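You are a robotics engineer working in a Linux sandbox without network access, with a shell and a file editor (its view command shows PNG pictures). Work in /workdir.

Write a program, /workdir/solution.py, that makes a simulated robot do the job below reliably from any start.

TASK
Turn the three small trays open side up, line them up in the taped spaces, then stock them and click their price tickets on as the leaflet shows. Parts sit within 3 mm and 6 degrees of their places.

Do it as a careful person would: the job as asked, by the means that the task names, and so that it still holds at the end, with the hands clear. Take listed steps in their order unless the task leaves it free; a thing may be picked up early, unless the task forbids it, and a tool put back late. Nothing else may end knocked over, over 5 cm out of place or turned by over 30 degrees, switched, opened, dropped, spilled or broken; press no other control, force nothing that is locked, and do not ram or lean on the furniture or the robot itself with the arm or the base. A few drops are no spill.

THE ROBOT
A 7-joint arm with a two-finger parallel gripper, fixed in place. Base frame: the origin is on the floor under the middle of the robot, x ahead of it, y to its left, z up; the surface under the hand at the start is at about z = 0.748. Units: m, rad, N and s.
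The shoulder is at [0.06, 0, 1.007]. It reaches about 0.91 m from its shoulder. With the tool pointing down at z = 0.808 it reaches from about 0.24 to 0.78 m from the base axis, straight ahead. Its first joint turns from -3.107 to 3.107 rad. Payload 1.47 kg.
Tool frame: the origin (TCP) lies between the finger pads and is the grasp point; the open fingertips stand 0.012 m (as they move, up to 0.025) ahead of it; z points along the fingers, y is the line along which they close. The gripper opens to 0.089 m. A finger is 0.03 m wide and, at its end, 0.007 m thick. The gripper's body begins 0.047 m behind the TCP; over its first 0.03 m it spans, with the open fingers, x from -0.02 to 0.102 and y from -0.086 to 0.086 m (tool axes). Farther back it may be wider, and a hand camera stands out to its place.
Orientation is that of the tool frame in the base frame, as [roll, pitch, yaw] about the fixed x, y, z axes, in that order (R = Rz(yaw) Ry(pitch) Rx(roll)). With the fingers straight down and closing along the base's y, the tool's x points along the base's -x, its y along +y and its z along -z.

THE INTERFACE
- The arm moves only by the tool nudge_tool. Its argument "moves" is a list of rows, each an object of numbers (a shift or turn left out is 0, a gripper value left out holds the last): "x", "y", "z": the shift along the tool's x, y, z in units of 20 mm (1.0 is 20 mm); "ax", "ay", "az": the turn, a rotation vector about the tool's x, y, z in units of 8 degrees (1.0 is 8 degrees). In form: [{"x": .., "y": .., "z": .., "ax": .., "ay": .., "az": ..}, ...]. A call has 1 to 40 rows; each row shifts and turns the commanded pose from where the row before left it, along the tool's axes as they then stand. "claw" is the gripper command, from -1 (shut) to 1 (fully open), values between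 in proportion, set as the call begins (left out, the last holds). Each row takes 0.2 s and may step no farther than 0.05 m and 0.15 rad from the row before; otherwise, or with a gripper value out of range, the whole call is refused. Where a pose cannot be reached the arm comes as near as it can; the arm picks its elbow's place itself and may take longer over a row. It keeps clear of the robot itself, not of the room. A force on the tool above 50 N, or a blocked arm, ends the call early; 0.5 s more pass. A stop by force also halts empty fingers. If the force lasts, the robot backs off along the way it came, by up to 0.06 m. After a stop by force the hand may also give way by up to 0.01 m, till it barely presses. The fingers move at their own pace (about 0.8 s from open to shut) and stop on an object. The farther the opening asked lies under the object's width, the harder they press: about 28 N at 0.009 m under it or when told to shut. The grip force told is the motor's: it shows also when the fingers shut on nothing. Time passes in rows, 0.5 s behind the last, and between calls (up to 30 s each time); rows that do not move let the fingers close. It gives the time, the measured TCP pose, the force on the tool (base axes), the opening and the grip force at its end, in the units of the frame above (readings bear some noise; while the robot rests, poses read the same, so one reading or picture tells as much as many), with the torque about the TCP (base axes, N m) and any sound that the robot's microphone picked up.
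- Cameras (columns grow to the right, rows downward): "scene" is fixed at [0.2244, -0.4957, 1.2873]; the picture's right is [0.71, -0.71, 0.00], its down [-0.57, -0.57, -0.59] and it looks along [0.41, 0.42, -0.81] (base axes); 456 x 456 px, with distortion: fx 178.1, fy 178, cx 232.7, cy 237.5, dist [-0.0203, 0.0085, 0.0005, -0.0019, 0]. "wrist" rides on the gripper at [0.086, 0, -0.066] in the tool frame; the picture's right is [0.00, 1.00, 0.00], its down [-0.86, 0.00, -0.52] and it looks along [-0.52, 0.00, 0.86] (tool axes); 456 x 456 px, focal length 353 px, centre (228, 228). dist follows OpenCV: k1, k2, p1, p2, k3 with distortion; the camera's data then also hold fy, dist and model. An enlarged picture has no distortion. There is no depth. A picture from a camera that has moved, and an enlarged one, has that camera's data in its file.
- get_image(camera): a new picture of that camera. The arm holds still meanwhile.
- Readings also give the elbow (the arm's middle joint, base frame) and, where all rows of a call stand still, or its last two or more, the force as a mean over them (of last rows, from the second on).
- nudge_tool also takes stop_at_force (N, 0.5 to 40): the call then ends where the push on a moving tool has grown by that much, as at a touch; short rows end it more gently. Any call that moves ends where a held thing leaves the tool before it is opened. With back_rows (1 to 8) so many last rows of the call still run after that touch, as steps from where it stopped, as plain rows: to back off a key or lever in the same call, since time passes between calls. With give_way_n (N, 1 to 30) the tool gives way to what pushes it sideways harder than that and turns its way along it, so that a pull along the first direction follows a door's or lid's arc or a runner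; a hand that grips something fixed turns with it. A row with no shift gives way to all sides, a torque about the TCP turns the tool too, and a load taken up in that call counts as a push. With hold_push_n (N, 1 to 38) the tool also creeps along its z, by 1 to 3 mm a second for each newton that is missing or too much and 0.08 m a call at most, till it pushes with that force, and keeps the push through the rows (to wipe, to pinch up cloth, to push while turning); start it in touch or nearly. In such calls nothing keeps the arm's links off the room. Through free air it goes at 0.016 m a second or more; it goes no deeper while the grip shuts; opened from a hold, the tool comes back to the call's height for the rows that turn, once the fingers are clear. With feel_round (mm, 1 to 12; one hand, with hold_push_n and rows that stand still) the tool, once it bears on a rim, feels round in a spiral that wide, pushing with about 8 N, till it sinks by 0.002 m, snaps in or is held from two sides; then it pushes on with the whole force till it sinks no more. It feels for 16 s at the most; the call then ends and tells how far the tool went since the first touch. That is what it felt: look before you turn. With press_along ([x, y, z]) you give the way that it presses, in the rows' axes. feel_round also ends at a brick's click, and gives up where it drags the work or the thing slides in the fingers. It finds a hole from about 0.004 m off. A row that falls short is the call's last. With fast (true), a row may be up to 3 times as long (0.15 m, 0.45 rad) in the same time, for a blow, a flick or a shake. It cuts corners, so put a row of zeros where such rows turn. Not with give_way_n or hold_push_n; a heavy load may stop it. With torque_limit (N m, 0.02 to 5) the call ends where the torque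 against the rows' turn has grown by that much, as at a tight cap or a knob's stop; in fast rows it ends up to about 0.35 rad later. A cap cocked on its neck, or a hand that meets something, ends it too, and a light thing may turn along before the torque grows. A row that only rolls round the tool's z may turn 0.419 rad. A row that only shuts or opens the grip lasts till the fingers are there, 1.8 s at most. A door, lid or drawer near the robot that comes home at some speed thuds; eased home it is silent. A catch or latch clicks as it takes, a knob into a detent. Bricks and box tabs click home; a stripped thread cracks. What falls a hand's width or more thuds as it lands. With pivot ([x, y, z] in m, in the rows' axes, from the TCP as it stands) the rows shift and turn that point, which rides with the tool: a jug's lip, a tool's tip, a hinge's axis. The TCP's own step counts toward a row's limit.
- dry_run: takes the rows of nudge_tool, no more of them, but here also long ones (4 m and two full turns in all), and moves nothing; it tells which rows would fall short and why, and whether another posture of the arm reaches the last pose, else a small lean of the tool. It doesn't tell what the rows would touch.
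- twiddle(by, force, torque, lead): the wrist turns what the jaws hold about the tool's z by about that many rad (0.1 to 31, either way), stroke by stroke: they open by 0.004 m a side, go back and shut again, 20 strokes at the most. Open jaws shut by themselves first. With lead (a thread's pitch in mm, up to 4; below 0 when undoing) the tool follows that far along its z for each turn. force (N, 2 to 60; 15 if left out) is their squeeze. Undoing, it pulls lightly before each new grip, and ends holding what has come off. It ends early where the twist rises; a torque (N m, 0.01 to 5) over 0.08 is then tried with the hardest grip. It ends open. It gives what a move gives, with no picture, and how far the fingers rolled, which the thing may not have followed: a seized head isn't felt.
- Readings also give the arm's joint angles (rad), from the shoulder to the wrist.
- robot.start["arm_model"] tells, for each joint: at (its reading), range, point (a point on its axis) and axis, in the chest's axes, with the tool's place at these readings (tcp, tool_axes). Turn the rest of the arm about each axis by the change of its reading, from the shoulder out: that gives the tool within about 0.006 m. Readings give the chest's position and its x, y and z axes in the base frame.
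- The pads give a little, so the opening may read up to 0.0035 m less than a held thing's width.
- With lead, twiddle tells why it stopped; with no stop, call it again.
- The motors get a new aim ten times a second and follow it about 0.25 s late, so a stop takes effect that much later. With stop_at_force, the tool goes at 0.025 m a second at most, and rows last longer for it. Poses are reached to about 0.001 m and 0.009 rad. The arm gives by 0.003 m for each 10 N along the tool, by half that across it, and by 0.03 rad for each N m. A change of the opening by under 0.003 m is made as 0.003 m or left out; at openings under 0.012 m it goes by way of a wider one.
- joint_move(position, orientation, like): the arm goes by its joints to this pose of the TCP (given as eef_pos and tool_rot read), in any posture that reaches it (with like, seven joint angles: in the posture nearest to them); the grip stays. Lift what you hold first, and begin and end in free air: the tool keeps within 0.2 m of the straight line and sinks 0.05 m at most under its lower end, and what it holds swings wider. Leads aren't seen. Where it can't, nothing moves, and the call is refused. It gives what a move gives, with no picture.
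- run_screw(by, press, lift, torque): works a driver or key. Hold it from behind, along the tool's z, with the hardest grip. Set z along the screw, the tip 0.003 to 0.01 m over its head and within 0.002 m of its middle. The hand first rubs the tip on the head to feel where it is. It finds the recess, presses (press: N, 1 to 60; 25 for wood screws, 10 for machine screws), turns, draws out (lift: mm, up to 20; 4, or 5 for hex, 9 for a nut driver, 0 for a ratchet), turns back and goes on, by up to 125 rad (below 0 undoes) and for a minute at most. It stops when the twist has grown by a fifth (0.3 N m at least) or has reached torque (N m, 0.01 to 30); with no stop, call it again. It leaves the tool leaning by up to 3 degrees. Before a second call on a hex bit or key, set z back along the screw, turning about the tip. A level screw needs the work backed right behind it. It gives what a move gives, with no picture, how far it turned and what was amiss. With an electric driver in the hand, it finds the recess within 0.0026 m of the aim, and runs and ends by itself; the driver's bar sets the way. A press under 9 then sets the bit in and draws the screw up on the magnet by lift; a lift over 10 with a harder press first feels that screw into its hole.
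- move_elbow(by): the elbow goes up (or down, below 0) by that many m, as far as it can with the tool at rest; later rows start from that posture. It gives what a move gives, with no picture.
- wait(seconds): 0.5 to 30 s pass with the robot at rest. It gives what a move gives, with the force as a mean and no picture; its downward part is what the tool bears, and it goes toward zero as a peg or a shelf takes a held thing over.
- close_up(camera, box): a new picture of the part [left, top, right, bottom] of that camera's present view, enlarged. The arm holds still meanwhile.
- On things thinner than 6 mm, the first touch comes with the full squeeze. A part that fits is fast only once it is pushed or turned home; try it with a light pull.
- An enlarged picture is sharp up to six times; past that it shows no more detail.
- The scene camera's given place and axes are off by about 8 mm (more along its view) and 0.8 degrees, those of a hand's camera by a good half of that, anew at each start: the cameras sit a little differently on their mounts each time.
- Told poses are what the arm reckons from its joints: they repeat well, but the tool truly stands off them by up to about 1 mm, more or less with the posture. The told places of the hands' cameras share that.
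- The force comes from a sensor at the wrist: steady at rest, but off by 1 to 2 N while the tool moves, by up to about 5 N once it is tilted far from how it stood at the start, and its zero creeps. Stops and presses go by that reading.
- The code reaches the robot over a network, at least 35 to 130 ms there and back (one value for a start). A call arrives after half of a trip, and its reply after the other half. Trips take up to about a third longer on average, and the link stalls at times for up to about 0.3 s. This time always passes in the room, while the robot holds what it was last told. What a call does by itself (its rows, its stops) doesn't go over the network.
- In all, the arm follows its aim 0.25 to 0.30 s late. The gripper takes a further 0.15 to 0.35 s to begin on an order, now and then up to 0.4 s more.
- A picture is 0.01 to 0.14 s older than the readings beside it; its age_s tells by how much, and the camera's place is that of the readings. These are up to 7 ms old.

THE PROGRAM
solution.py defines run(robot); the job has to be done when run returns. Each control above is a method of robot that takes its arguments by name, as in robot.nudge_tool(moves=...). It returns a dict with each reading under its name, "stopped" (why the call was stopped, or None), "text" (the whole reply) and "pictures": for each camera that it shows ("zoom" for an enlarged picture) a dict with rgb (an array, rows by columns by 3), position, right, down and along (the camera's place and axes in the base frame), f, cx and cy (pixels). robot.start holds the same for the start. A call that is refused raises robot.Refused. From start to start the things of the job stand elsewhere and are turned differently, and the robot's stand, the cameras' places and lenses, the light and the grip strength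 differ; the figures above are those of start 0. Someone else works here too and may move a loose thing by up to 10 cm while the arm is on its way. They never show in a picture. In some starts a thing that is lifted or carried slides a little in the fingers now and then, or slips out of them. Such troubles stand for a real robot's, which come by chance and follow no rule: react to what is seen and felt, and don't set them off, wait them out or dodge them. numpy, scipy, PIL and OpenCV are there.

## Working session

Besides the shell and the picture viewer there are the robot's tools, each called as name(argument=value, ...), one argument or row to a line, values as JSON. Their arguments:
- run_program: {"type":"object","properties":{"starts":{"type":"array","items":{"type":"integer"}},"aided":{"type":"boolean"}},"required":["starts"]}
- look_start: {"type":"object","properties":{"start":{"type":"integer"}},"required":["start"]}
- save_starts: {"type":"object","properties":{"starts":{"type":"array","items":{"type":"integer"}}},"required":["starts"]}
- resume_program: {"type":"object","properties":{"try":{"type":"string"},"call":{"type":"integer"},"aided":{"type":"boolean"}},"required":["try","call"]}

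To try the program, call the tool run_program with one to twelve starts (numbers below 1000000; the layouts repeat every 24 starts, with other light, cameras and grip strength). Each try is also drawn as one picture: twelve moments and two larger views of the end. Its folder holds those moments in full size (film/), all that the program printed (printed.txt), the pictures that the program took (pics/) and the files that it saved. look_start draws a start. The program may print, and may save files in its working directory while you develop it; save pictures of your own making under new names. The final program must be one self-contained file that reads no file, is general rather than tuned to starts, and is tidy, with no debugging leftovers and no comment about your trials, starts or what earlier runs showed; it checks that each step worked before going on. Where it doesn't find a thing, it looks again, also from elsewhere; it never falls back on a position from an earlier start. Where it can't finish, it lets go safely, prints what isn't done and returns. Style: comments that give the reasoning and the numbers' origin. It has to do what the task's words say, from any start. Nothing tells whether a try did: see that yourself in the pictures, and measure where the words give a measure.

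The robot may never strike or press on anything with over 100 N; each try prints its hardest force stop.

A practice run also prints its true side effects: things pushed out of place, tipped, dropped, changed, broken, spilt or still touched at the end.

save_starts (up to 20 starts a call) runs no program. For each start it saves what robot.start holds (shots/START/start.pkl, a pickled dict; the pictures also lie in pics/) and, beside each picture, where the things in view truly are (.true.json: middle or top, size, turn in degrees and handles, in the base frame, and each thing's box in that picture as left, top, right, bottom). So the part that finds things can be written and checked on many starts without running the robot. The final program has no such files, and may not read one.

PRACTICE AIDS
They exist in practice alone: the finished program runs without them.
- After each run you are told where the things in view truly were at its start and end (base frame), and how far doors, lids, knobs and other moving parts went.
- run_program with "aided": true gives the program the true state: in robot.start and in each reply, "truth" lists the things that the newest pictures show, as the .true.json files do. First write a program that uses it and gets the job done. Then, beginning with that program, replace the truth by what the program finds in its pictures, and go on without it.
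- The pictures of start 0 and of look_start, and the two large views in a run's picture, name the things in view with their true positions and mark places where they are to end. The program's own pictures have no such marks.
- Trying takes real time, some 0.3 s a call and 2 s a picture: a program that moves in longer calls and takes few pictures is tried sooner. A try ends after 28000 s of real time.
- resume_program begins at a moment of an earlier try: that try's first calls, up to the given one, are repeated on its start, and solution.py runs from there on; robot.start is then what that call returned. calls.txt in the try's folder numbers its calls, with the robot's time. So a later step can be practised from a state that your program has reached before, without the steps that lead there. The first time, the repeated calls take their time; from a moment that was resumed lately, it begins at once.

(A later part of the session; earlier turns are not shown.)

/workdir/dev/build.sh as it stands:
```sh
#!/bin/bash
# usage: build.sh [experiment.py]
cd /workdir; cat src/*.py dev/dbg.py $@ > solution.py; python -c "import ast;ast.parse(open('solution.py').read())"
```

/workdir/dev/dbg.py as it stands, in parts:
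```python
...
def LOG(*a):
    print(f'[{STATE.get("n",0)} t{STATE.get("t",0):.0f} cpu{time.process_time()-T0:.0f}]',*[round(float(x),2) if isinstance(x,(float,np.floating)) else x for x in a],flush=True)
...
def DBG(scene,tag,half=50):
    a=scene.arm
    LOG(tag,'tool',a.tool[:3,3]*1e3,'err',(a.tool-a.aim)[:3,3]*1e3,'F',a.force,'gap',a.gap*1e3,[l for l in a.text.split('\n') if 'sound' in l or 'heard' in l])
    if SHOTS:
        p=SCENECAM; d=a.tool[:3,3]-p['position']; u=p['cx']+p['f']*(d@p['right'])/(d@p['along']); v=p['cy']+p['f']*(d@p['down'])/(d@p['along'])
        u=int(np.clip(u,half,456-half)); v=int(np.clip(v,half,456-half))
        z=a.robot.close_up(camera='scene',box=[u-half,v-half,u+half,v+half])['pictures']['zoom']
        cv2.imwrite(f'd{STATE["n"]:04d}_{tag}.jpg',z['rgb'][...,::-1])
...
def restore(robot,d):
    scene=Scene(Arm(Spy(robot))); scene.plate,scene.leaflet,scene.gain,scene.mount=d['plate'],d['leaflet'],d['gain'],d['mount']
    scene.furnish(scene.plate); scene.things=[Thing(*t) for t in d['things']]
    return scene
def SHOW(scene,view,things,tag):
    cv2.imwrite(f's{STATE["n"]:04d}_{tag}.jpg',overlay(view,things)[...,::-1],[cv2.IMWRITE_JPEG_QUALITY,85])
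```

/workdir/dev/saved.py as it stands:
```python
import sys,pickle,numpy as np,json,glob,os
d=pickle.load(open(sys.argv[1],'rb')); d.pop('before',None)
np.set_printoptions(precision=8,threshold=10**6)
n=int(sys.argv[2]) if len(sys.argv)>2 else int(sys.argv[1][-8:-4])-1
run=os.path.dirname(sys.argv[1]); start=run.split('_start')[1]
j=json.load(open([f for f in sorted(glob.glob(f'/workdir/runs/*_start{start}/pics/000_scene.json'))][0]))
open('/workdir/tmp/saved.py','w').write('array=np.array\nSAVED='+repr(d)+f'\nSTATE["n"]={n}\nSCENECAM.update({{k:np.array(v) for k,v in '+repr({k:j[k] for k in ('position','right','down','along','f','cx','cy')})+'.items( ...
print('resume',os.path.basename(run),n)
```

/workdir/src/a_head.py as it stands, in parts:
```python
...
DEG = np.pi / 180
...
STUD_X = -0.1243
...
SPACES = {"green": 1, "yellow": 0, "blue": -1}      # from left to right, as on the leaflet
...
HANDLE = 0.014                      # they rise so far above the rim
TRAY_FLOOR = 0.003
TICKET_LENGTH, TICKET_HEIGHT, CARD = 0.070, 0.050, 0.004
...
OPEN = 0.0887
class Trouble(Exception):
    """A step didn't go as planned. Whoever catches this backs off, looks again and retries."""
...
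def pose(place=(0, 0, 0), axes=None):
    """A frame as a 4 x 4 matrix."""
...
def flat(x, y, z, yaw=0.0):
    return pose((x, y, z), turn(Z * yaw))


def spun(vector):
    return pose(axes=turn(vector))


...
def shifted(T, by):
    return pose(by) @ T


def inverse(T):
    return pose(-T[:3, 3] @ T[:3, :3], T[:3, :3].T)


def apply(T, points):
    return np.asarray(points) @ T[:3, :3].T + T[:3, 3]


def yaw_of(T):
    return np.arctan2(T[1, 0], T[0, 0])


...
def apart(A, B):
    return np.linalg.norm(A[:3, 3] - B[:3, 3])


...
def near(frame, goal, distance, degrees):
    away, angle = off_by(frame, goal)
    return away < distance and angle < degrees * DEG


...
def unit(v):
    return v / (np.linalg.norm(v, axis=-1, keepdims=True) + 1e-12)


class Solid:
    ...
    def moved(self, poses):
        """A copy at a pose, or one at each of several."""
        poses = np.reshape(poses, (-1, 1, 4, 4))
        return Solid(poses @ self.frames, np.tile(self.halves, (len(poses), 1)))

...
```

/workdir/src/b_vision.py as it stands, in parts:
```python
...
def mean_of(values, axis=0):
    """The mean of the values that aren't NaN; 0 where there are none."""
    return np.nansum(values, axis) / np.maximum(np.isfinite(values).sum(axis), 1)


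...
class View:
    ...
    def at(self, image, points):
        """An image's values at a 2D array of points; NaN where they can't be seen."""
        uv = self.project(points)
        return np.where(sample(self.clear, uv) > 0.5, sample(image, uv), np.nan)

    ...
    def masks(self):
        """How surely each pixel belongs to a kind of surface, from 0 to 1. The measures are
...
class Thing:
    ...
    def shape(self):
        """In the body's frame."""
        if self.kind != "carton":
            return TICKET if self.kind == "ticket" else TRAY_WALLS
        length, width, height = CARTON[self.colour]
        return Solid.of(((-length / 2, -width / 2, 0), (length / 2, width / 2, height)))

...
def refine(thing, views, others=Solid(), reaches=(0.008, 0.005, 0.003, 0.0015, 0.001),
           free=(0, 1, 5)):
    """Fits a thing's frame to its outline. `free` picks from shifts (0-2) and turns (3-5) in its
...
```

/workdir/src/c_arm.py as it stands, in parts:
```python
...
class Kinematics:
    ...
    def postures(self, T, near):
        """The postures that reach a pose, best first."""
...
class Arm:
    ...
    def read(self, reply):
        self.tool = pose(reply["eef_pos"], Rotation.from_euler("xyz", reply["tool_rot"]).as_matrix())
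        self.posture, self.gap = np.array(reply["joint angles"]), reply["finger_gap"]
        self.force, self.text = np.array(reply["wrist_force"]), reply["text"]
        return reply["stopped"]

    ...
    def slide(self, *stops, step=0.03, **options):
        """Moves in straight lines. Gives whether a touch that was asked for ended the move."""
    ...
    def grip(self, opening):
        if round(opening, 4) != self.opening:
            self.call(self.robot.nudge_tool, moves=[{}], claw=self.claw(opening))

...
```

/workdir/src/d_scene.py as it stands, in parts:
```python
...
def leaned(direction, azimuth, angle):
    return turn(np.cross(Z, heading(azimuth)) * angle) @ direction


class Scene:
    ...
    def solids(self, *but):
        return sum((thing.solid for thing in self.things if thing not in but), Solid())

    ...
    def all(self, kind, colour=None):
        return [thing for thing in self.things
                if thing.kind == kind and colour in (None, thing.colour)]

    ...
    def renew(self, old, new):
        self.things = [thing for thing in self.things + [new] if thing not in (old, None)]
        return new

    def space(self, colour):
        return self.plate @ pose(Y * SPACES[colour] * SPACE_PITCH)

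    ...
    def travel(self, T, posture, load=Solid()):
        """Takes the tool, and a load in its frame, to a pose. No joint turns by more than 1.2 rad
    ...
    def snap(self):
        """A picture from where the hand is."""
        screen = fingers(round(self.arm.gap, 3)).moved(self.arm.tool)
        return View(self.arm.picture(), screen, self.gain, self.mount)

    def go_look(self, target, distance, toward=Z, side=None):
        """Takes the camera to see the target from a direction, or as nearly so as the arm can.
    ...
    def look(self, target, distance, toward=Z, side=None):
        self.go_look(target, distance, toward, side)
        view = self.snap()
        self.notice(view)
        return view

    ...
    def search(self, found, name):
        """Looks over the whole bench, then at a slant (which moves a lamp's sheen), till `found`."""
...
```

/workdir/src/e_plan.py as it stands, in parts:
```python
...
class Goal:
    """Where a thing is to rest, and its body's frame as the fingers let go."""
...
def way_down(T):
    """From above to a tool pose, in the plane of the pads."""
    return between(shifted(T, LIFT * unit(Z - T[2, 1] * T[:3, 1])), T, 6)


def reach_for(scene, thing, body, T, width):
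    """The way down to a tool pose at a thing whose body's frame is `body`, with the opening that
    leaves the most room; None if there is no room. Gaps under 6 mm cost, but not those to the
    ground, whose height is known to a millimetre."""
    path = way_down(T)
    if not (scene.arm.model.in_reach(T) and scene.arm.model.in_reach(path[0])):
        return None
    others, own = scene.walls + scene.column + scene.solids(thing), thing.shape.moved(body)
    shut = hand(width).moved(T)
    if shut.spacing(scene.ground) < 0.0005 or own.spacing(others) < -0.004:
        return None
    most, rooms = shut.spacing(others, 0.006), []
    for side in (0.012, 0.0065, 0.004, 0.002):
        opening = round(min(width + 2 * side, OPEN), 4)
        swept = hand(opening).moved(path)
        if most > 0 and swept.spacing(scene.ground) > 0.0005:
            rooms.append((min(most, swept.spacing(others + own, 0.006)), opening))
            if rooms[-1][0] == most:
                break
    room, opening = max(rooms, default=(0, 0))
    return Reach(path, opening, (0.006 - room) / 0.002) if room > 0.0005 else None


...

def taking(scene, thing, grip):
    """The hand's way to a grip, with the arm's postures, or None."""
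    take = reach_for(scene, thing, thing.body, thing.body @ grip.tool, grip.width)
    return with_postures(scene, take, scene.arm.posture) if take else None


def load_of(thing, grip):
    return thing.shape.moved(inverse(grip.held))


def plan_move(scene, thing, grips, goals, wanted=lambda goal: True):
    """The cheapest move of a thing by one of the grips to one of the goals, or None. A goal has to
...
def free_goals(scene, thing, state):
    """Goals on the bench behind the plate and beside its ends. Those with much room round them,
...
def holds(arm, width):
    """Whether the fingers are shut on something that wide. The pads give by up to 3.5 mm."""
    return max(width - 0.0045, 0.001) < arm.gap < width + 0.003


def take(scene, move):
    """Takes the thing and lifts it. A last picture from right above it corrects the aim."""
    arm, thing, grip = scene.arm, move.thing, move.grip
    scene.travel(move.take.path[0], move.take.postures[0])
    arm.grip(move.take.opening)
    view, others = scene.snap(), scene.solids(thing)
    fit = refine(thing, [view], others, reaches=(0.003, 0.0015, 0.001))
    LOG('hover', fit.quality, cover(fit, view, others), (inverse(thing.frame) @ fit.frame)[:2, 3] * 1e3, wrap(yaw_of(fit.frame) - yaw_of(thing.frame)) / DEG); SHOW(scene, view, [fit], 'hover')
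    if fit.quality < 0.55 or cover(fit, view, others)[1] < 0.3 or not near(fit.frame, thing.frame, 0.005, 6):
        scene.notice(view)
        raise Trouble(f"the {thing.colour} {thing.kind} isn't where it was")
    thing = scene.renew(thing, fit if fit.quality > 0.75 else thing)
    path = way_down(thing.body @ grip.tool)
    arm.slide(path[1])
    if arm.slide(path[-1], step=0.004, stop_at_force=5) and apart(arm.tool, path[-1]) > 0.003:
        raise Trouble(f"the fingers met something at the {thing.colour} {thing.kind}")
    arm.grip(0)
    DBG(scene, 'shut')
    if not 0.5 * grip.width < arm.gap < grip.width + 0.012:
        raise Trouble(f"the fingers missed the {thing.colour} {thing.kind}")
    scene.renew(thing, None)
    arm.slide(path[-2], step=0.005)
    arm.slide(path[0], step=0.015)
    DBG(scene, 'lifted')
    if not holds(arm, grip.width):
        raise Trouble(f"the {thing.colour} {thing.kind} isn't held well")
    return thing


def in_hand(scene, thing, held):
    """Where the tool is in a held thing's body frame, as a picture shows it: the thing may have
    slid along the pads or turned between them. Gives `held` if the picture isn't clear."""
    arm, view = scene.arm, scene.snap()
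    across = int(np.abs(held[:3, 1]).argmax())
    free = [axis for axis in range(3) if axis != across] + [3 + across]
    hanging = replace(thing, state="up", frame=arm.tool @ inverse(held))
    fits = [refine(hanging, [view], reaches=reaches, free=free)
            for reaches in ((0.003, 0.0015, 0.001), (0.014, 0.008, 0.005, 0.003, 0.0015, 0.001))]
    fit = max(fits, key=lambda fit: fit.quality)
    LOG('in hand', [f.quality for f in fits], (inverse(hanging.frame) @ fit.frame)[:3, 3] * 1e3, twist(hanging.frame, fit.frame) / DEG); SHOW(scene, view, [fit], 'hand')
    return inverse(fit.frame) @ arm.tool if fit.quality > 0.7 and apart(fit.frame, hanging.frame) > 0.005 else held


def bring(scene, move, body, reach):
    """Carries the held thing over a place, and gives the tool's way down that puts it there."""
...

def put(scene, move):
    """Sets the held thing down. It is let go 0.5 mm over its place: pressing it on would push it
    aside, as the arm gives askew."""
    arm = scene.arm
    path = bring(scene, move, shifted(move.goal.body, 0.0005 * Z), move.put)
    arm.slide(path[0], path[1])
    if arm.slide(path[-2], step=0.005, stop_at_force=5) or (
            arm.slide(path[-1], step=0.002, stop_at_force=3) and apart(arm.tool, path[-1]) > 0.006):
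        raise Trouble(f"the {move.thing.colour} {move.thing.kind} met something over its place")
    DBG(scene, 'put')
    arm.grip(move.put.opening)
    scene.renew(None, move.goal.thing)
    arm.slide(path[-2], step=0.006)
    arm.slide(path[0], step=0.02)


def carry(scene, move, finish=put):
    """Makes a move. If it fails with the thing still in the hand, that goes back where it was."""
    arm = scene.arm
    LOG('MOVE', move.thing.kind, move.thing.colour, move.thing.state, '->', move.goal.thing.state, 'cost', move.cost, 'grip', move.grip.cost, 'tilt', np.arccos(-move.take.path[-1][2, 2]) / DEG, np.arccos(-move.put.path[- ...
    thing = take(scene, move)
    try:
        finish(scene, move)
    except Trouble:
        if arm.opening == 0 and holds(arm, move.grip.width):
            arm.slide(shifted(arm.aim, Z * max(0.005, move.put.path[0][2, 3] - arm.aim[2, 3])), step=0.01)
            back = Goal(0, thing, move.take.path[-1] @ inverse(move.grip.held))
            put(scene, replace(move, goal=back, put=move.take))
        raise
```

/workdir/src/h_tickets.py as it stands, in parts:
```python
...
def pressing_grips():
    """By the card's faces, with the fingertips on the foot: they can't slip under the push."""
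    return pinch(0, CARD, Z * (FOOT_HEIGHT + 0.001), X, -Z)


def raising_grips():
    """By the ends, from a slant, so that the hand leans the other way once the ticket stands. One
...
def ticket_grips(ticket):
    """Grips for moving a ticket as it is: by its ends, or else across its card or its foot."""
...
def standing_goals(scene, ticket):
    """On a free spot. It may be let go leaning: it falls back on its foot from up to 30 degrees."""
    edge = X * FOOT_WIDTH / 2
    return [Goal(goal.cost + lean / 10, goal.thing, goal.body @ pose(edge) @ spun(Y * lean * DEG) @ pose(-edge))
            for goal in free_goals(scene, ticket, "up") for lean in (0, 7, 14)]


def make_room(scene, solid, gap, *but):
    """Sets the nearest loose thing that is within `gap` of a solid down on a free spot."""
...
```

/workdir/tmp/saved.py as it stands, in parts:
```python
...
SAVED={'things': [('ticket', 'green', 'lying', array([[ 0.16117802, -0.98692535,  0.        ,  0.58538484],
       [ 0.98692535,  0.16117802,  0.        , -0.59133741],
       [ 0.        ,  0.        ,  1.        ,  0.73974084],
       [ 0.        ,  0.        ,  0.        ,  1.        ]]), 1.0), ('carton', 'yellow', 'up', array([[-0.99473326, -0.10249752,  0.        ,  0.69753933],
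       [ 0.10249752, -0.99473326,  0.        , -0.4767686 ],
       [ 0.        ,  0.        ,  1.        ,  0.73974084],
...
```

```bash
cd /workdir; cat runs/029_start0/printed.txt | cut -c1-200
```

```text
[28 t38 cpu10] plate [ 399.5 -105.4  754.5] [ 683.5 -101.6  739.5] [('down', array([366.7, 177.9, 754.5]), 0.95), ('down', array([ 404.7, -114. ,  754.5]), 0.93), ('down', array([ 401.8, -390.1,  754.
[40 t60 cpu12] [('tray', 'green', 'down', 0.95), ('tray', 'yellow', 'down', 0.93), ('tray', 'blue', 'down', 0.79), ('ticket', 'green', 'lying', 1.0), ('carton', 'yellow', 'up', 0.99), ('ticket', 'yell
[42 t63 cpu12] seen green down [-33.5  45.5] -3.87 0.97
[46 t68 cpu12] pressed 3.0 [1.1 0.4 0.9] [-2.7 -1.8  9.4]
[47 t70 cpu12] dragged [1.9 1.9 0.9] [-0.2  2.4  6.6]
[50 t73 cpu12] seen green down [-29.1  11.5] 1.16 0.97
[53 t77 cpu13] seen blue down [  2.1 -45.9] -6.27 0.93
[57 t84 cpu13] pressed 3.0 [1.3 0.1 0.7] [1.2 0.9 5. ]
[58 t84 cpu13] pressed 4.53 [2.5 0.  0.4] [1.8 1.2 7.4]
[59 t86 cpu13] dragged [ 2.2 -2.6  0.4] [ 1.8 -2.2  6.7]
[62 t89 cpu14] seen blue down [-72.9  14. ] 0.75 1.0
[66 t96 cpu14] pressed 3.0 [0.7 0.2 1. ] [-1.8  2.   7.9]
[67 t97 cpu14] dragged [-0.2 -0.7  0.9] [-2.2  1.2  8. ]
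[70 t100 cpu14] seen blue down [-30.  -11.7] -0.99 0.93
[72 t102 cpu16] seen yellow down [1.3 7. ] 15.31 1.0
[76 t110 cpu16] pressed 3.0 [0.6 0.  1.1] [-2.9  0.6  9.5]
[77 t111 cpu16] dragged [2.8 0.  0.9] [1.9 0.7 7.1]
[80 t114 cpu16] seen yellow down [-26.7   0. ] 0.68 0.96
[82 t116 cpu16] seen yellow down [-26.8  -0.2] 0.7 0.95
[88 t130 cpu16] levered tool [ 347.8 -105.6  919.8] err [-0.6  0.3  0.6] F [-0.6  1.  -1.3] gap 88.7 []
[92 t136 cpu16] lifted tool [ 372.2 -105.7  935.6] err [ 0.  -0.1  1.1] F [-0.7  0.6 -2. ] gap 2.7 []
[93 t140 cpu16] above tool [ 322.4 -104.9  903.7] err [ 0.2  0.5 -0. ] F [ 0.4 -0.3 -0.5] gap 2.7 []
[95 t143 cpu16] down tool [ 322.8 -105.4  819.8] err [0. 0. 0.] F [0.  0.  2.3] gap 3.2 []
[100 t150 cpu17] seen yellow up [ 0.4 -1. ] 0.21 0.97
[102 t152 cpu17] seen green down [-28.9  11.6] 1.18 0.97
[108 t166 cpu17] levered tool [346.  143.9 919.3] err [-0.5  0.2  0.1] F [-0.8  0.7 -1.5] gap 88.7 []
[112 t173 cpu17] lifted tool [370.  144.5 935.4] err [-0.2  0.3  0.9] F [-0.8  0.9 -2.2] gap 2.7 []
[113 t176 cpu17] above tool [322.5 132.7 904.5] err [0.2 0.1 0.8] F [ 0.2 -0.4 -0.7] gap 2.7 []
[115 t180 cpu17] down tool [322.4 132.4 819.4] err [0. 0. 0.] F [0.5 0.  1.8] gap 3.2 []
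[121 t189 cpu17] seen green up [ 0.7 -0.7] -0.0 0.95
[123 t192 cpu17] seen blue down [-29.8 -11.8] -1.0 0.91
[129 t207 cpu17] levered tool [ 345.3 -354.8  919.3] err [-0.   0.   0.1] F [-0.8  0.8 -1.8] gap 88.7 []
[133 t214 cpu17] lifted tool [ 368.7 -355.3  934.7] err [-0.4 -0.   0.2] F [-0.7  0.8 -2.3] gap 2.7 []
[134 t217 cpu17] above tool [ 322.  -343.2  904.6] err [-0.1  0.2  0.9] F [ 0.2 -0.3 -0.6] gap 2.7 []
[136 t221 cpu17] down tool [ 322.6 -343.1  819.6] err [0. 0. 0.] F [0.5 0.  0.9] gap 2.7 []
[141 t227 cpu18] seen blue up [0.2 1.5] 0.22 1.0
[143 t229 cpu18] seen yellow up [ 0.7 -1. ] 0.23 0.97
[145 t231 cpu18] seen green up [ 0.6 -0.5] 0.02 0.95
[147 t233 cpu19] seen blue up [-0.   1.3] 0.15 0.99
[149 t236 cpu19] seen green up [ 0.5 -0.6] 0.01 0.94
[149 t236 cpu19] stock green []
[151 t238 cpu19] MOVE carton green up -> up cost 0.16 grip 0.0 tilt 0.0 0.0 open 66.0 66.0 rooms 0.08 0.08 to [  0.3 237.7   3. ]
[154 t242 cpu20] hover 0.79 (np.float64(1.0), np.float32(0.92987746)) [-1.6 -0.1] 0.16
[157 t249 cpu20] shut tool [613.5  91.1 783.2] err [-0.1 -0.   0.1] F [ 0.  -0.2  0. ] gap 42.0 []
[159 t252 cpu20] lifted tool [613.8  91.5 867.8] err [ 0.2  0.4 -0.3] F [ 0.2 -0.2 -2.3] gap 42.0 []
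[161 t254 cpu20] in hand [0.8823529411764706, 0.888235294117647] [-0.   0.  -2.2] [ 0.   1.6 -0. ]
[164 t261 cpu20] put tool [400.4 131.9 802.6] err [ 0.5 -0.4  1. ] F [-0.1 -0.3 -0.5] gap 42.0 []
[170 t268 cpu20] seen green up [ 0.5 -0.5] 0.03 0.94
[170 t268 cpu20] stock green [(array([ 1.6, -0. ]), 0.0, 1.0)]
[170 t268 cpu20] MOVE carton green up -> up cost 0.09 grip 0.0 tilt 0.0 0.0 open 66.0 66.0 rooms 0.06 0.02 to [  0.2 237.7   3. ]
[173 t272 cpu20] hover 0.89 (np.float64(1.0), np.float32(0.8892527)) [-0.8 -0.4] -0.09
[176 t279 cpu20] shut tool [400.1 131.7 801.3] err [-0.5 -0.2  0.2] F [ 0.3 -0.1  0.2] gap 42.0 []
[178 t282 cpu20] lifted tool [400.  131.7 886.2] err [-0.6 -0.2  0.1] F [ 0.2 -0.3 -2.2] gap 42.0 []
[180 t283 cpu20] in hand [1.0, 1.0] [ 0.3  0.  -0.6] [-0.   0.7  0. ]
[183 t290 cpu20] put tool [399.6 132.1 801.6] err [-0.3 -0.2 -0. ] F [ 0.2 -0.3 -1.8] gap 42.0 []
[189 t297 cpu20] seen green up [ 0.7 -0.6] 0.04 0.95
[189 t297 cpu20] stock green [(array([1.3, 0.5]), 0.1, 1.0)]
[191 t301 cpu22] MOVE carton green up -> up cost 4.52 grip 0.0 tilt 0.0 0.0 open 50.0 46.0 rooms 1.92 2.6 to [  0.3 295.7   3. ]
[194 t305 cpu22] hover 0.79 (np.float64(1.0), np.float32(0.93036187)) [-1.3  0.4] 0.23
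[197 t312 cpu23] shut tool [613.7 -71.4 783.2] err [-0.   0.1  0.1] F [ 0.7 -0.3  0.3] gap 42.0 []
[199 t315 cpu23] lifted tool [613.7 -71.7 867.6] err [-0.  -0.2 -0.5] F [ 0.4 -0.2 -2. ] gap 42.0 []
[201 t317 cpu23] in hand [0.9826589595375722, 0.9884393063583815] [-0.2 -0.  -2. ] [ 0.   0.7 -0. ]
[204 t324 cpu23] put tool [400.3 190.  802.5] err [0. 0. 0.] F [ 0.3 -0.1 -0.9] gap 42.0 []
[210 t333 cpu23] seen green up [ 0.5 -0.4] 0.02 0.94
[210 t333 cpu23] stock green [(array([ 1.2, -2.4]), 0.1, 1.0), (array([1.4, 0.2]), 0.1, 0.99)]
[210 t333 cpu24] MOVE carton green up -> up cost 4.23 grip 0.0 tilt 0.0 0.0 open 50.0 46.0 rooms 2.03 2.2 to [  0.2 237.8   3. ]
[213 t337 cpu24] hover 0.92 (np.float64(1.0), np.float32(0.8931894)) [-0.7 -0.6] 0.0
[216 t344 cpu24] shut tool [400.2 129.4 800.7] err [-0.2  0.  -0.4] F [ 0.3 -0.3  0.3] gap 42.0 []
[218 t347 cpu24] lifted tool [400.1 129.5 886.2] err [-0.3  0.1  0.1] F [ 0.4 -0.4 -2.1] gap 42.0 []
[220 t348 cpu24] in hand [0.9595375722543352, 0.9653179190751445] [-0.4  0.   0.1] [-0.   0.6  0. ]
[223 t355 cpu24] put tool [399.8 132.  801.8] err [-0.1 -0.4  0.2] F [ 0.4 -0.3 -1.8] gap 42.0 []
[229 t362 cpu24] seen green up [ 0.3 -0.9] 0.01 0.95
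[229 t362 cpu24] stock green [(array([0.6, 0.1]), 0.0, 1.0), (array([1.3, 0.4]), 0.3, 0.96)]
[231 t364 cpu25] MOVE carton green up -> up cost 2.37 grip 0.0 tilt 0.0 0.0 open 66.0 46.0 rooms 0.1 2.27 to [  0.2 179.5   3. ]
[234 t368 cpu25] hover 0.79 (np.float64(1.0), np.float32(0.9121537)) [0.9 0.2] 0.16
[237 t375 cpu25] shut tool [614.   -9.  782.7] err [-0.   0.1 -0.4] F [ 0.4 -0.5  0. ] gap 42.0 []
[239 t378 cpu25] lifted tool [613.5  -8.8 867.6] err [-0.5  0.3 -0.5] F [ 0.4 -0.3 -1.9] gap 42.0 []
[241 t380 cpu25] in hand [0.9883720930232558, 0.9883720930232558] [-2.   0.  -1.4] [-0.   0.4  0. ]
[244 t387 cpu25] put tool [400.4  74.  802.1] err [0. 0. 0.] F [ 0.6 -0.1 -0.8] gap 42.0 []
[250 t394 cpu25] seen green up [ 0.7 -0.9] 0.02 0.94
[250 t394 cpu25] stock green [(array([0.8, 2.4]), 0.2, 1.0), (array([1.5, 0.4]), 0.2, 0.99), (array([-0.6, -0.3]), 0.1, 0.98)]
[250 t394 cpu25] MOVE carton green up -> up cost 7.94 grip 3.0 tilt 0.0 0.0 open 50.0 46.0 rooms 2.78 2.16 to [  0.4 237.6   3. ]
[253 t398 cpu26] hover 0.92 (np.float64(1.0), np.float32(0.8981491)) [-0.8  0. ] -0.16
[256 t405 cpu26] shut tool [400.3 134.5 814.8] err [-0.4 -0.3  1.1] F [-0.4 -0.4  3. ] gap 42.0 []
[258 t408 cpu26] lifted tool [399.3 134.3 897.1] err [-0.7 -0.3 -0. ] F [ 0.4 -0.3 -2. ] gap 42.0 []
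[260 t409 cpu26] in hand [0.8224852071005917, 0.8284023668639053] [ 1.4  0.  -0.5] [-0.  -2.8 -0. ]
[263 t416 cpu26] put tool [400.4 131.9 815.1] err [0. 0. 0.] F [-0.1 -0.2 -1.9] gap 42.0 []
[269 t424 cpu26] seen green up [ 0.8 -0.6] -0.0 0.94
[269 t424 cpu26] stock green [(array([ 0.6, -0.3]), 0.2, 1.0), (array([ 1.7, -0.6]), 0.4, 0.98), (array([-0.5, -0.1]), 0.1, 0.99)]
[271 t426 cpu26] seen yellow up [ 0.2 -1.4] 0.18 0.94
[271 t426 cpu26] stock yellow []
[273 t428 cpu26] MOVE carton yellow up -> up cost 0.19 grip 0.0 tilt 0.0 0.0 open 64.0 64.0 rooms 0.11 0.07 to [ 0.1 -0.7  3. ]
[276 t432 cpu26] hover 0.99 (np.float64(1.0), np.float32(0.838442)) [-0.2  0. ] -0.06
[279 t439 cpu27] shut tool [ 604.7 -150.7  798. ] err [ 0.2 -0.3 -0.3] F [ 0.  -0.1  0.7] gap 38.7 []
[281 t442 cpu27] lifted tool [ 603.9 -150.3  882.8] err [-0.6  0.1 -0.5] F [ 0.4 -0.3 -0.3] gap 38.7 []
[283 t444 cpu27] in hand [0.8620689655172413, 0.5068493150684932] [-1.4  0.  -3.9] [ 0.  -0.7  0. ]
[286 t450 cpu27] put tool [ 400.2 -105.8  817.4] err [0.6 0.4 0.6] F [ 0.8 -0.8  2.1] gap 38.7 []
[292 t457 cpu27] seen yellow up [ 0.4 -0.9] 0.21 0.97
[292 t457 cpu27] stock yellow [(array([-0.6,  0.1]), 0.1, 1.0)]
[294 t460 cpu28] MOVE carton yellow up -> up cost 2.23 grip 0.0 tilt 0.0 0.0 open 64.0 44.0 rooms 0.12 2.11 to [ 0.1 57.6  3. ]
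[297 t464 cpu28] hover 0.97 (np.float64(1.0), np.float32(0.7697212)) [-0.4 -0.2] -0.08
[300 t471 cpu28] shut tool [ 598.7 -224.7  798.2] err [-0.  -0.3 -0.1] F [ 0.2 -0.2  0.1] gap 38.7 []
[302 t474 cpu28] lifted tool [ 598.9 -224.6  882.4] err [ 0.2 -0.2 -0.9] F [ 0.2 -0.1 -0.2] gap 38.7 []
[304 t476 cpu28] in hand [0.7976878612716763, 0.41830065359477125] [-2.   0.  -2.6] [-0.  1.  0.]
[307 t483 cpu28] put tool [399.7 -47.6 817.5] err [0.1 0.3 0.7] F [ 0.1 -0.3  1.2] gap 38.7 []
[313 t490 cpu28] seen yellow up [ 0.5 -0.9] 0.22 0.97
[313 t490 cpu28] stock yellow [(array([-0.5,  0.2]), 0.2, 1.0), (array([0.4, 0.3]), 0.1, 1.0)]
[316 t494 cpu29] MOVE carton yellow up -> up cost 5.38 grip 3.0 tilt 24.0 24.0 open 64.0 44.0 rooms 0.16 2.22 to [  0.4 -58.5   3. ]
[321 t502 cpu30] hover 0.99 (np.float64(1.0), np.float32(0.97216225)) [-0.5 -0.5] -0.07
[324 t509 cpu30] shut tool [ 673.6 -474.1  795.9] err [ 0.6 -0.5 -0.4] F [ 0.5 -0.3  3. ] gap 38.5 []
[326 t512 cpu30] lifted tool [ 673.6 -473.5  880.3] err [ 0.6  0.1 -1. ] F [ 0.4 -0.4  0.5] gap 38.5 []
[330 t518 cpu30] in hand [1.0, 1.0] [-6.5  0.  -3.5] [ 0.   2.9 -0. ]
[333 t524 cpu30] put tool [ 429.2 -163.9  819.3] err [ 0.6 -0.  -0.5] F [-0.2  0.2 -0.7] gap 38.0 []
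[339 t532 cpu30] seen yellow up [ 0.5 -1. ] 0.22 0.96
[339 t532 cpu30] stock yellow [(array([-0.5, -0.2]), 0.1, 1.0), (array([0.4, 0.3]), 0.1, 1.0), (array([6.4, 0.3]), 0.1, 0.99)]
[339 t532 cpu31] MOVE carton yellow up -> up cost 4.13 grip 0.0 tilt 0.0 0.0 open 44.0 44.0 rooms 2.11 2.02 to [  0.4 -58.5   3. ]
[342 t537 cpu31] hover 0.82 (np.float64(1.0), np.float32(0.8272819)) [-0.7  0. ] 0.26
[345 t543 cpu31] shut tool [ 405.9 -163.7  816.6] err [ 0.4 -0.1  0.3] F [ 0.  -0.4  0.7] gap 38.0 []
[347 t546 cpu31] lifted tool [ 405.3 -163.5  900.9] err [-0.2  0.1 -0.4] F [ 0.2 -0.4 -0.3] gap 38.0 []
[349 t547 cpu31] in hand [0.7559523809523809, 0.5170068027210885] [-1.9  0.  -4.9] [ 0. -1. -0.]
[352 t554 cpu31] put tool [ 402.9 -163.8  821.7] err [ 0.1  0.1 -0. ] F [ 0.  -0.2  0. ] gap 38.0 []
[358 t562 cpu31] seen yellow up [ 0.5 -0.9] 0.21 0.96
[358 t562 cpu31] stock yellow [(array([-0.5, -0.1]), 0.1, 1.0), (array([0.4, 0.2]), 0.1, 1.0), (array([2.8, 0.2]), 0.2, 0.98)]
[358 t562 cpu32] MOVE carton yellow up -> up cost 4.13 grip 0.0 tilt 0.0 0.0 open 44.0 44.0 rooms 2.11 2.02 to [  0.4 -58.5   3. ]
[361 t566 cpu32] hover 0.7 (np.float64(1.0), np.float32(0.8078397)) [-0.6  0.1] 0.24
[364 t573 cpu32] shut tool [ 402.8 -163.5  816.5] err [0.2 0.2 0.2] F [ 0.2 -0.5  0.5] gap 38.0 []
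[366 t576 cpu32] lifted tool [ 402.2 -163.8  900.5] err [-0.4 -0.1 -0.8] F [ 0.2 -0.3 -0.2] gap 38.0 []
[368 t577 cpu32] in hand [0.6449704142011834, 0.5051903114186851] [-2.6  0.  -5.1] [ 0.  -0.6 -0. ]
[371 t584 cpu32] put tool [ 399.9 -163.9  817.1] err [0.  0.  0.3] F [ 0.3 -0.2  0. ] gap 38.0 []
[377 t592 cpu32] seen yellow up [ 0.6 -0.9] 0.22 0.97
[377 t592 cpu32] stock yellow [(array([-0.5, -0.2]), 0.1, 1.0), (array([0.4, 0.2]), 0.1, 1.0), (array([-0.2,  0.2]), 0.3, 1.0)]
[379 t594 cpu32] seen blue up [0.3 1.1] 0.18 1.0
[379 t594 cpu32] stock blue []
[381 t597 cpu33] MOVE carton blue up -> up cost 0.28 grip 0.0 tilt 0.0 0.0 open 64.0 64.0 rooms 0.12 0.16 to [   0.1 -237.4    3. ]
[384 t600 cpu33] hover 0.79 (np.float64(1.0), np.float32(0.8947036)) [ 0.7 -0.2] -0.03
[387 t607 cpu33] shut tool [681.7 232.8 788.8] err [ 0.1  0.1 -0.5] F [0.4 0.  1. ] gap 40.0 []
[389 t610 cpu33] lifted tool [681.6 232.9 873.3] err [-0.   0.2 -1. ] F [ 0.3 -0.3 -2.4] gap 40.0 []
[392 t614 cpu33] in hand [1.0, 0.5] [-1.9  0.  -1. ] [ 0.   0.4 -0. ]
[395 t620 cpu33] put tool [ 399.3 -343.1  808.2] err [0. 0. 0.] F [ 0.  -0.2 -2. ] gap 40.0 []
[401 t628 cpu33] seen blue up [0.2 1.5] 0.11 1.0
[401 t628 cpu33] stock blue [(array([-1.1, -0.2]), 0.2, 1.0)]
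[404 t633 cpu34] MOVE carton blue up -> up cost 2.31 grip 0.0 tilt 0.0 0.0 open 64.0 44.0 rooms 0.18 2.13 to [   0.  -179.2    3. ]
[410 t642 cpu34] hover 0.87 (np.float64(1.0), np.float32(0.9497409)) [1.4 0.4] -0.05
[413 t649 cpu34] shut tool [497.9 409.4 790. ] err [-0.2  0.4  0.7] F [ 0.  -0.6  2.7] gap 40.0 []
[415 t652 cpu34] lifted tool [498.  408.9 874.1] err [-0.1 -0.1 -0.2] F [ 0.3 -0.2 -2.5] gap 40.0 []
[418 t655 cpu34] in hand [0.6413043478260869, 0.4728434504792332] [-2.6  0.  -1.7] [-0.   4.2 -0. ]
[421 t662 cpu34] put tool [ 399.4 -284.7  809. ] err [0. 0. 0.] F [ 0.6 -0.4 -1.1] gap 40.0 []
[428 t671 cpu34] seen blue up [0.4 1.2] 0.18 1.0
[428 t671 cpu34] stock blue [(array([-0.9, -0.2]), 0.2, 1.0), (array([-2.1,  0.1]), 0.3, 0.97)]
[428 t671 cpu35] MOVE carton blue up -> up cost 4.13 grip 0.0 tilt 0.0 0.0 open 44.0 44.0 rooms 2.11 2.02 to [   0.1 -179.4    3. ]
[432 t678 cpu35] hover 0.87 (np.float64(1.0), np.float32(0.67709357)) [0.8 0.3] -0.23
[435 t684 cpu35] shut tool [ 398.3 -284.1  807.5] err [0.  0.3 0.2] F [ 0.1 -0.3  0.5] gap 40.0 []
[437 t688 cpu35] lifted tool [ 398.2 -284.8  891.9] err [-0.1 -0.4 -0.4] F [ 0.  -0.2 -2.5] gap 40.0 []
[439 t688 cpu35] in hand [0.722972972972973, 0.48253968253968255] [-0.5  0.   1.2] [-0.   0.4 -0. ]
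[442 t695 cpu35] put tool [ 399.4 -284.8  808.1] err [-0.1  0.   0.3] F [ 0.2 -0.2 -2.2] gap 40.0 []
[449 t704 cpu36] seen blue up [0.3 1.5] 0.2 1.0
[449 t704 cpu36] stock blue [(array([-1. , -0.1]), 0.2, 1.0), (array([-0.9,  0.1]), 0.1, 0.94)]
[452 t708 cpu36] MOVE carton blue up -> up cost 2.81 grip 0.5 tilt 12.0 12.0 open 64.0 44.0 rooms 0.13 2.18 to [   0.3 -295.3    3. ]
[455 t712 cpu36] hover 0.83 (np.float64(1.0), np.float32(0.9442182)) [1.1 0.2] -0.03
[458 t719 cpu36] shut tool [648.4 399.1 789.4] err [ 0.  -0.1  0.6] F [ 0.3 -0.3  2.8] gap 40.0 []
[460 t722 cpu36] lifted tool [648.4 399.7 874.9] err [0.  0.5 1.1] F [ 0.2 -0.4 -2.2] gap 40.0 []
[464 t728 cpu36] in hand [0.7152777777777778, 0.4854368932038835] [-0.7  0.  -4.2] [-0.  -0.4 -0. ]
[467 t736 cpu36] put tool [ 403.3 -400.3  808.8] err [0. 0. 0.] F [ 0.  -0.1 -2.7] gap 40.0 []
[474 t744 cpu37] seen blue up [0.3 1.3] 0.21 1.0
[474 t744 cpu37] stock blue [(array([-1. , -0.3]), 0.3, 1.0), (array([-0.8, -0. ]), 0.0, 0.97), (array([1.9, 0.4]), 0.3, 1.0)]
[474 t744 cpu37] MOVE carton blue up -> up cost 4.16 grip 0.0 tilt 0.0 0.0 open 44.0 44.0 rooms 2.14 2.02 to [   0.2 -295.4    3. ]
[478 t750 cpu37] hover 0.81 (np.float64(1.0), np.float32(0.5712141)) [-0.3 -0. ] -0.19
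[481 t758 cpu37] shut tool [ 402.3 -400.5  807.6] err [ 0.4 -0.1  0.3] F [ 0.  -0.4  0.4] gap 40.0 []
[483 t761 cpu37] lifted tool [ 401.8 -400.8  891.9] err [-0.1 -0.4 -0.4] F [ 0.  -0.3 -2.4] gap 40.0 []
[485 t762 cpu38] in hand [0.6022099447513812, 0.4166666666666667] [-1.   0.  -3.7] [-0.  -0.3 -0. ]
[488 t768 cpu38] put tool [ 399.8 -401.   807.9] err [ 0.2 -0.2  0.1] F [ 0.2 -0.4 -2.3] gap 40.0 []
[495 t777 cpu38] seen blue up [0.2 1.2] 0.17 1.0
[495 t777 cpu38] stock blue [(array([-1. , -0.3]), 0.2, 1.0), (array([-0.8, -0. ]), 0.0, 0.99), (array([-0.3,  0. ]), 0.1, 1.0)]
```

```bash
cd /workdir && sed -i 's/^TRAY_FLOOR = 0.003/TRAY_FLOOR = 0.004/' src/a_head.py && python - <<'E'
s=open('src/e_plan.py').read()
s=s.replace('''    """Takes the thing and lifts it. A last picture from right above it corrects the aim."""''','''    """Takes the thing and lifts it. A last picture on the way shows whether it is still there;
    being at a slant, that picture is true to 2 mm only."""''')
s=s.replace("not near(fit.frame, thing.frame, 0.005, 6)","not near(fit.frame, thing.frame, 0.003, 4)")
s=s.replace('''    thing = scene.renew(thing, fit if fit.quality > 0.75 else thing)
    path = way_down(thing.body @ grip.tool)
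''','''    path = move.take.path
''')
s=s.replace('''isn't held well")
    return thing
''','''isn't held well")
''')
old=s[s.index('def in_hand('):s.index('def put(')]
s=s.replace(old,'''def bring(scene, move):
    """Carries the held thing over its place."""
    scene.travel(move.put.path[0], move.put.postures[0], load_of(move.thing, move.grip))
    if not holds(scene.arm, move.grip.width):
        raise Trouble(f"the {move.thing.colour} {move.thing.kind} has slipped")


''')
s=s.replace('''    arm = scene.arm
    path = bring(scene, move, shifted(move.goal.body, 0.0005 * Z), move.put)
    arm.slide(path[0], path[1])
''','''    arm, path = scene.arm, shifted(move.put.path, 0.0005 * Z)
    bring(scene, move)
    arm.slide(path[1])
''')
s=s.replace("apart(arm.tool, path[-1]) > 0.006","apart(arm.tool, path[-1]) > 0.012")
s=s.replace("    arm.grip(move.put.opening)\n","    arm.grip(move.put.opening)\n    DBG(scene, 'let go')\n")
s=s.replace('''    thing = take(scene, move)
''','''    take(scene, move)
''').replace('''            back = Goal(0, thing, move.take.path[-1] @ inverse(move.grip.held))
            put(scene, replace(move, goal=back, put=move.take))''','''            put(scene, replace(move, goal=Goal(0, move.thing, move.thing.body), put=move.take))''')
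open('src/e_plan.py','w').write(s)
E
cat >> src/h_tickets.py <<'E'

def studs(scene, colour):
    """The frame of a ticket that is clicked on, with its label to the shopper."""
    return scene.space(colour) @ flat(STUD_X, 0, 0, np.pi)


def see_ticket(scene, colour):
    """Looks at a ticket from above and from both sides, which tells how it lies or faces."""
    def known():
        return max(scene.all("ticket", colour), key=lambda ticket: ticket.quality, default=None)

    scene.search(known, f"the {colour} ticket")
    place = known().place
    views = [scene.look(place, 0.28)]
    if not known() or apart(known().frame, pose(place)) > 0.05:
        scene.look(place, 0.45)
        raise Trouble(f"the {colour} ticket isn't where it was")
    ticket = known()
    for side in (0, np.pi):
        scene.go_look(ticket.place, 0.28, leaned(Z, yaw_of(ticket.frame) + side, 28 * DEG))
        views.append(scene.snap())
    others = scene.solids(*scene.all("ticket", colour))
    trials = [replace(ticket, state=state, frame=ticket.frame @ spun(Z * half))
              for state, half in (("up", 0), ("lying", 0), ("lying", np.pi))]
    fits = [refine(trial, views, others) for trial in trials]
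    best = max(fits, key=lambda fit: fit.quality)
    LOG('ticket', colour, best.state, [f.quality for f in fits], apply(inverse(scene.plate), best.place) * 1e3, yaw_of(best.frame) / DEG, (inverse(ticket.frame) @ best.frame)[:2, 3] * 1e3)
    if best.state == "up" and label_side(best, views) < 0:
        best = replace(best, frame=best.frame @ spun(Z * np.pi))
    for i, view in enumerate(views): SHOW(scene, view, [best], f'ticket{i}')
    if best.quality < 0.65:
        raise Trouble(f"the {colour} ticket can't be made out")
    scene.things = [thing for thing in scene.things if thing not in scene.all("ticket", colour)] + [best]
    return best


def label_side(ticket, views):
    """Above zero if a standing ticket's label is on the +x side of its frame."""
    face = np.stack(np.meshgrid(0, np.linspace(-0.025, 0.025, 21), np.linspace(0.018, 0.042, 9)), -1)[:, 0]
    score = 0.0
    for view in views:
        toward = unit(view.eye - ticket.place) @ ticket.frame[:3, 0]
        coloured = view.at(view.masks[ticket.colour], apply(ticket.frame, face + np.sign(toward) * CARD / 2 * X))
        LOG('label', toward, mean_of(coloured.ravel()))
        if abs(toward) > 0.2:
            score += toward * (0.65 - mean_of(coloured.ravel()))
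    return score


def stand_ticket(scene, ticket):
    """Stands a lying ticket up, or first lays it where and how the hand can do that."""
    def can_take(grips):
        return lambda goal: any(taking(scene, goal.thing, grip, ticket) for grip in grips)

    move = (plan_move(scene, ticket, raising_grips(), standing_goals(scene, ticket), can_take(pressing_grips()))
            or plan_move(scene, ticket, ticket_grips(ticket), free_goals(scene, ticket, "lying"),
                         can_take(raising_grips())))
    if move:
        carry(scene, move)
    else:
        make_room(scene, ticket.solid, 0.04, ticket)

E
python - <<'E'
s=open('/workdir/src/e_plan.py').read()
s=s.replace("def reach_for(scene, thing, body, T, width):","def reach_for(scene, thing, body, T, width, *but):").replace("scene.solids(thing), thing.shape.moved(body)","scene.solids(thing, *but), thing.shape.moved(body)")
s=s.replace("def taking(scene, thing, grip):","def taking(scene, thing, grip, *but):").replace("thing.body @ grip.tool, grip.width)","thing.body @ grip.tool, grip.width, *but)")
open('/workdir/src/e_plan.py','w').write(s)
E
cat > dev/x4.py <<'E'
def run(robot):
    scene=restore(robot,SAVED); arm=scene.arm
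    for o in (0.046,0.044,0.03,0.066,0.018,OPEN):
        arm.grip(o); LOG(o*1e3,arm.gap*1e3)
    for c in SPACES:
        for _ in range(3):
            t=see_ticket(scene,c)
            if t.state=='up': break
            stand_ticket(scene,t)
E
ls runs/029_start0/*.pkl | tail -1; tail -2 runs/029_start0/calls.txt; python dev/saved.py $(ls runs/029_start0/*.pkl | tail -1); dev/build.sh tmp/saved.py dev/x4.py
```

```text
runs/029_start0/n0508.pkl
507 790.4 s joint_move
508 790.5 s get_image
resume 029_start0 507
```

```bash
cd /workdir && ls src dev runs | head -100 && wc -l src/*.py && cat dev/x4.py && cat dev/build.sh
```

```text
dev:
ba.py
base.py
build.sh
col.py
dbg.py
e1.py
e2.py
e3.py
e3b.py
e4.py
fake.py
kin.py
lf.py
lf2.py
lib.py
m1.py
m2.py
mont.py
mos.py
p1.py
p2.py
p3.py
p4.py
p5.py
p6.py
p7.py
pk.py
plates.py
q1.py
q10.py
q11.py
q12.py
q13.py
q14.py
q2.py
q3.py
q4.py
q5.py
q6.py
q7.py
q8.py
q9.py
r1.py
rect.py
saved.py
t1.py
t2.py
t3.py
x1.py
x2.py
x3.py
x4.py

runs:
001_start0
003_start0
004_start0
005_start0
006_start0
007_start0
008_start0
009_start0
010_start0
011_start0
012_start0
014_start0
015_start1
015_start10
015_start2
015_start3
015_start4
015_start5
015_start6
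015_start7
015_start8
015_start9
016_start11
016_start12
016_start13
016_start14
016_start15
016_start16
016_start17
016_start18
016_start19
017_start18
017_start8
018_start8
019_start0
019_start1
019_start2
019_start3
019_start4
019_start5
019_start6
019_start7
019_start9
020_start10
020_start11
  232 src/a_head.py
  488 src/b_vision.py
  170 src/c_arm.py
  300 src/d_scene.py
  207 src/e_plan.py
  188 src/f_trays.py
   95 src/g_cartons.py
  130 src/h_tickets.py
 1810 total
def run(robot):
    scene=restore(robot,SAVED); arm=scene.arm
    for o in (0.046,0.044,0.03,0.066,0.018,OPEN):
        arm.grip(o); LOG(o*1e3,arm.gap*1e3)
    for c in SPACES:
        for _ in range(3):
            t=see_ticket(scene,c)
            if t.state=='up': break
            stand_ticket(scene,t)
#!/bin/bash
# usage: build.sh [experiment.py]
cd /workdir; cat src/*.py dev/dbg.py $@ > solution.py; python -c "import ast;ast.parse(open('solution.py').read())"
```

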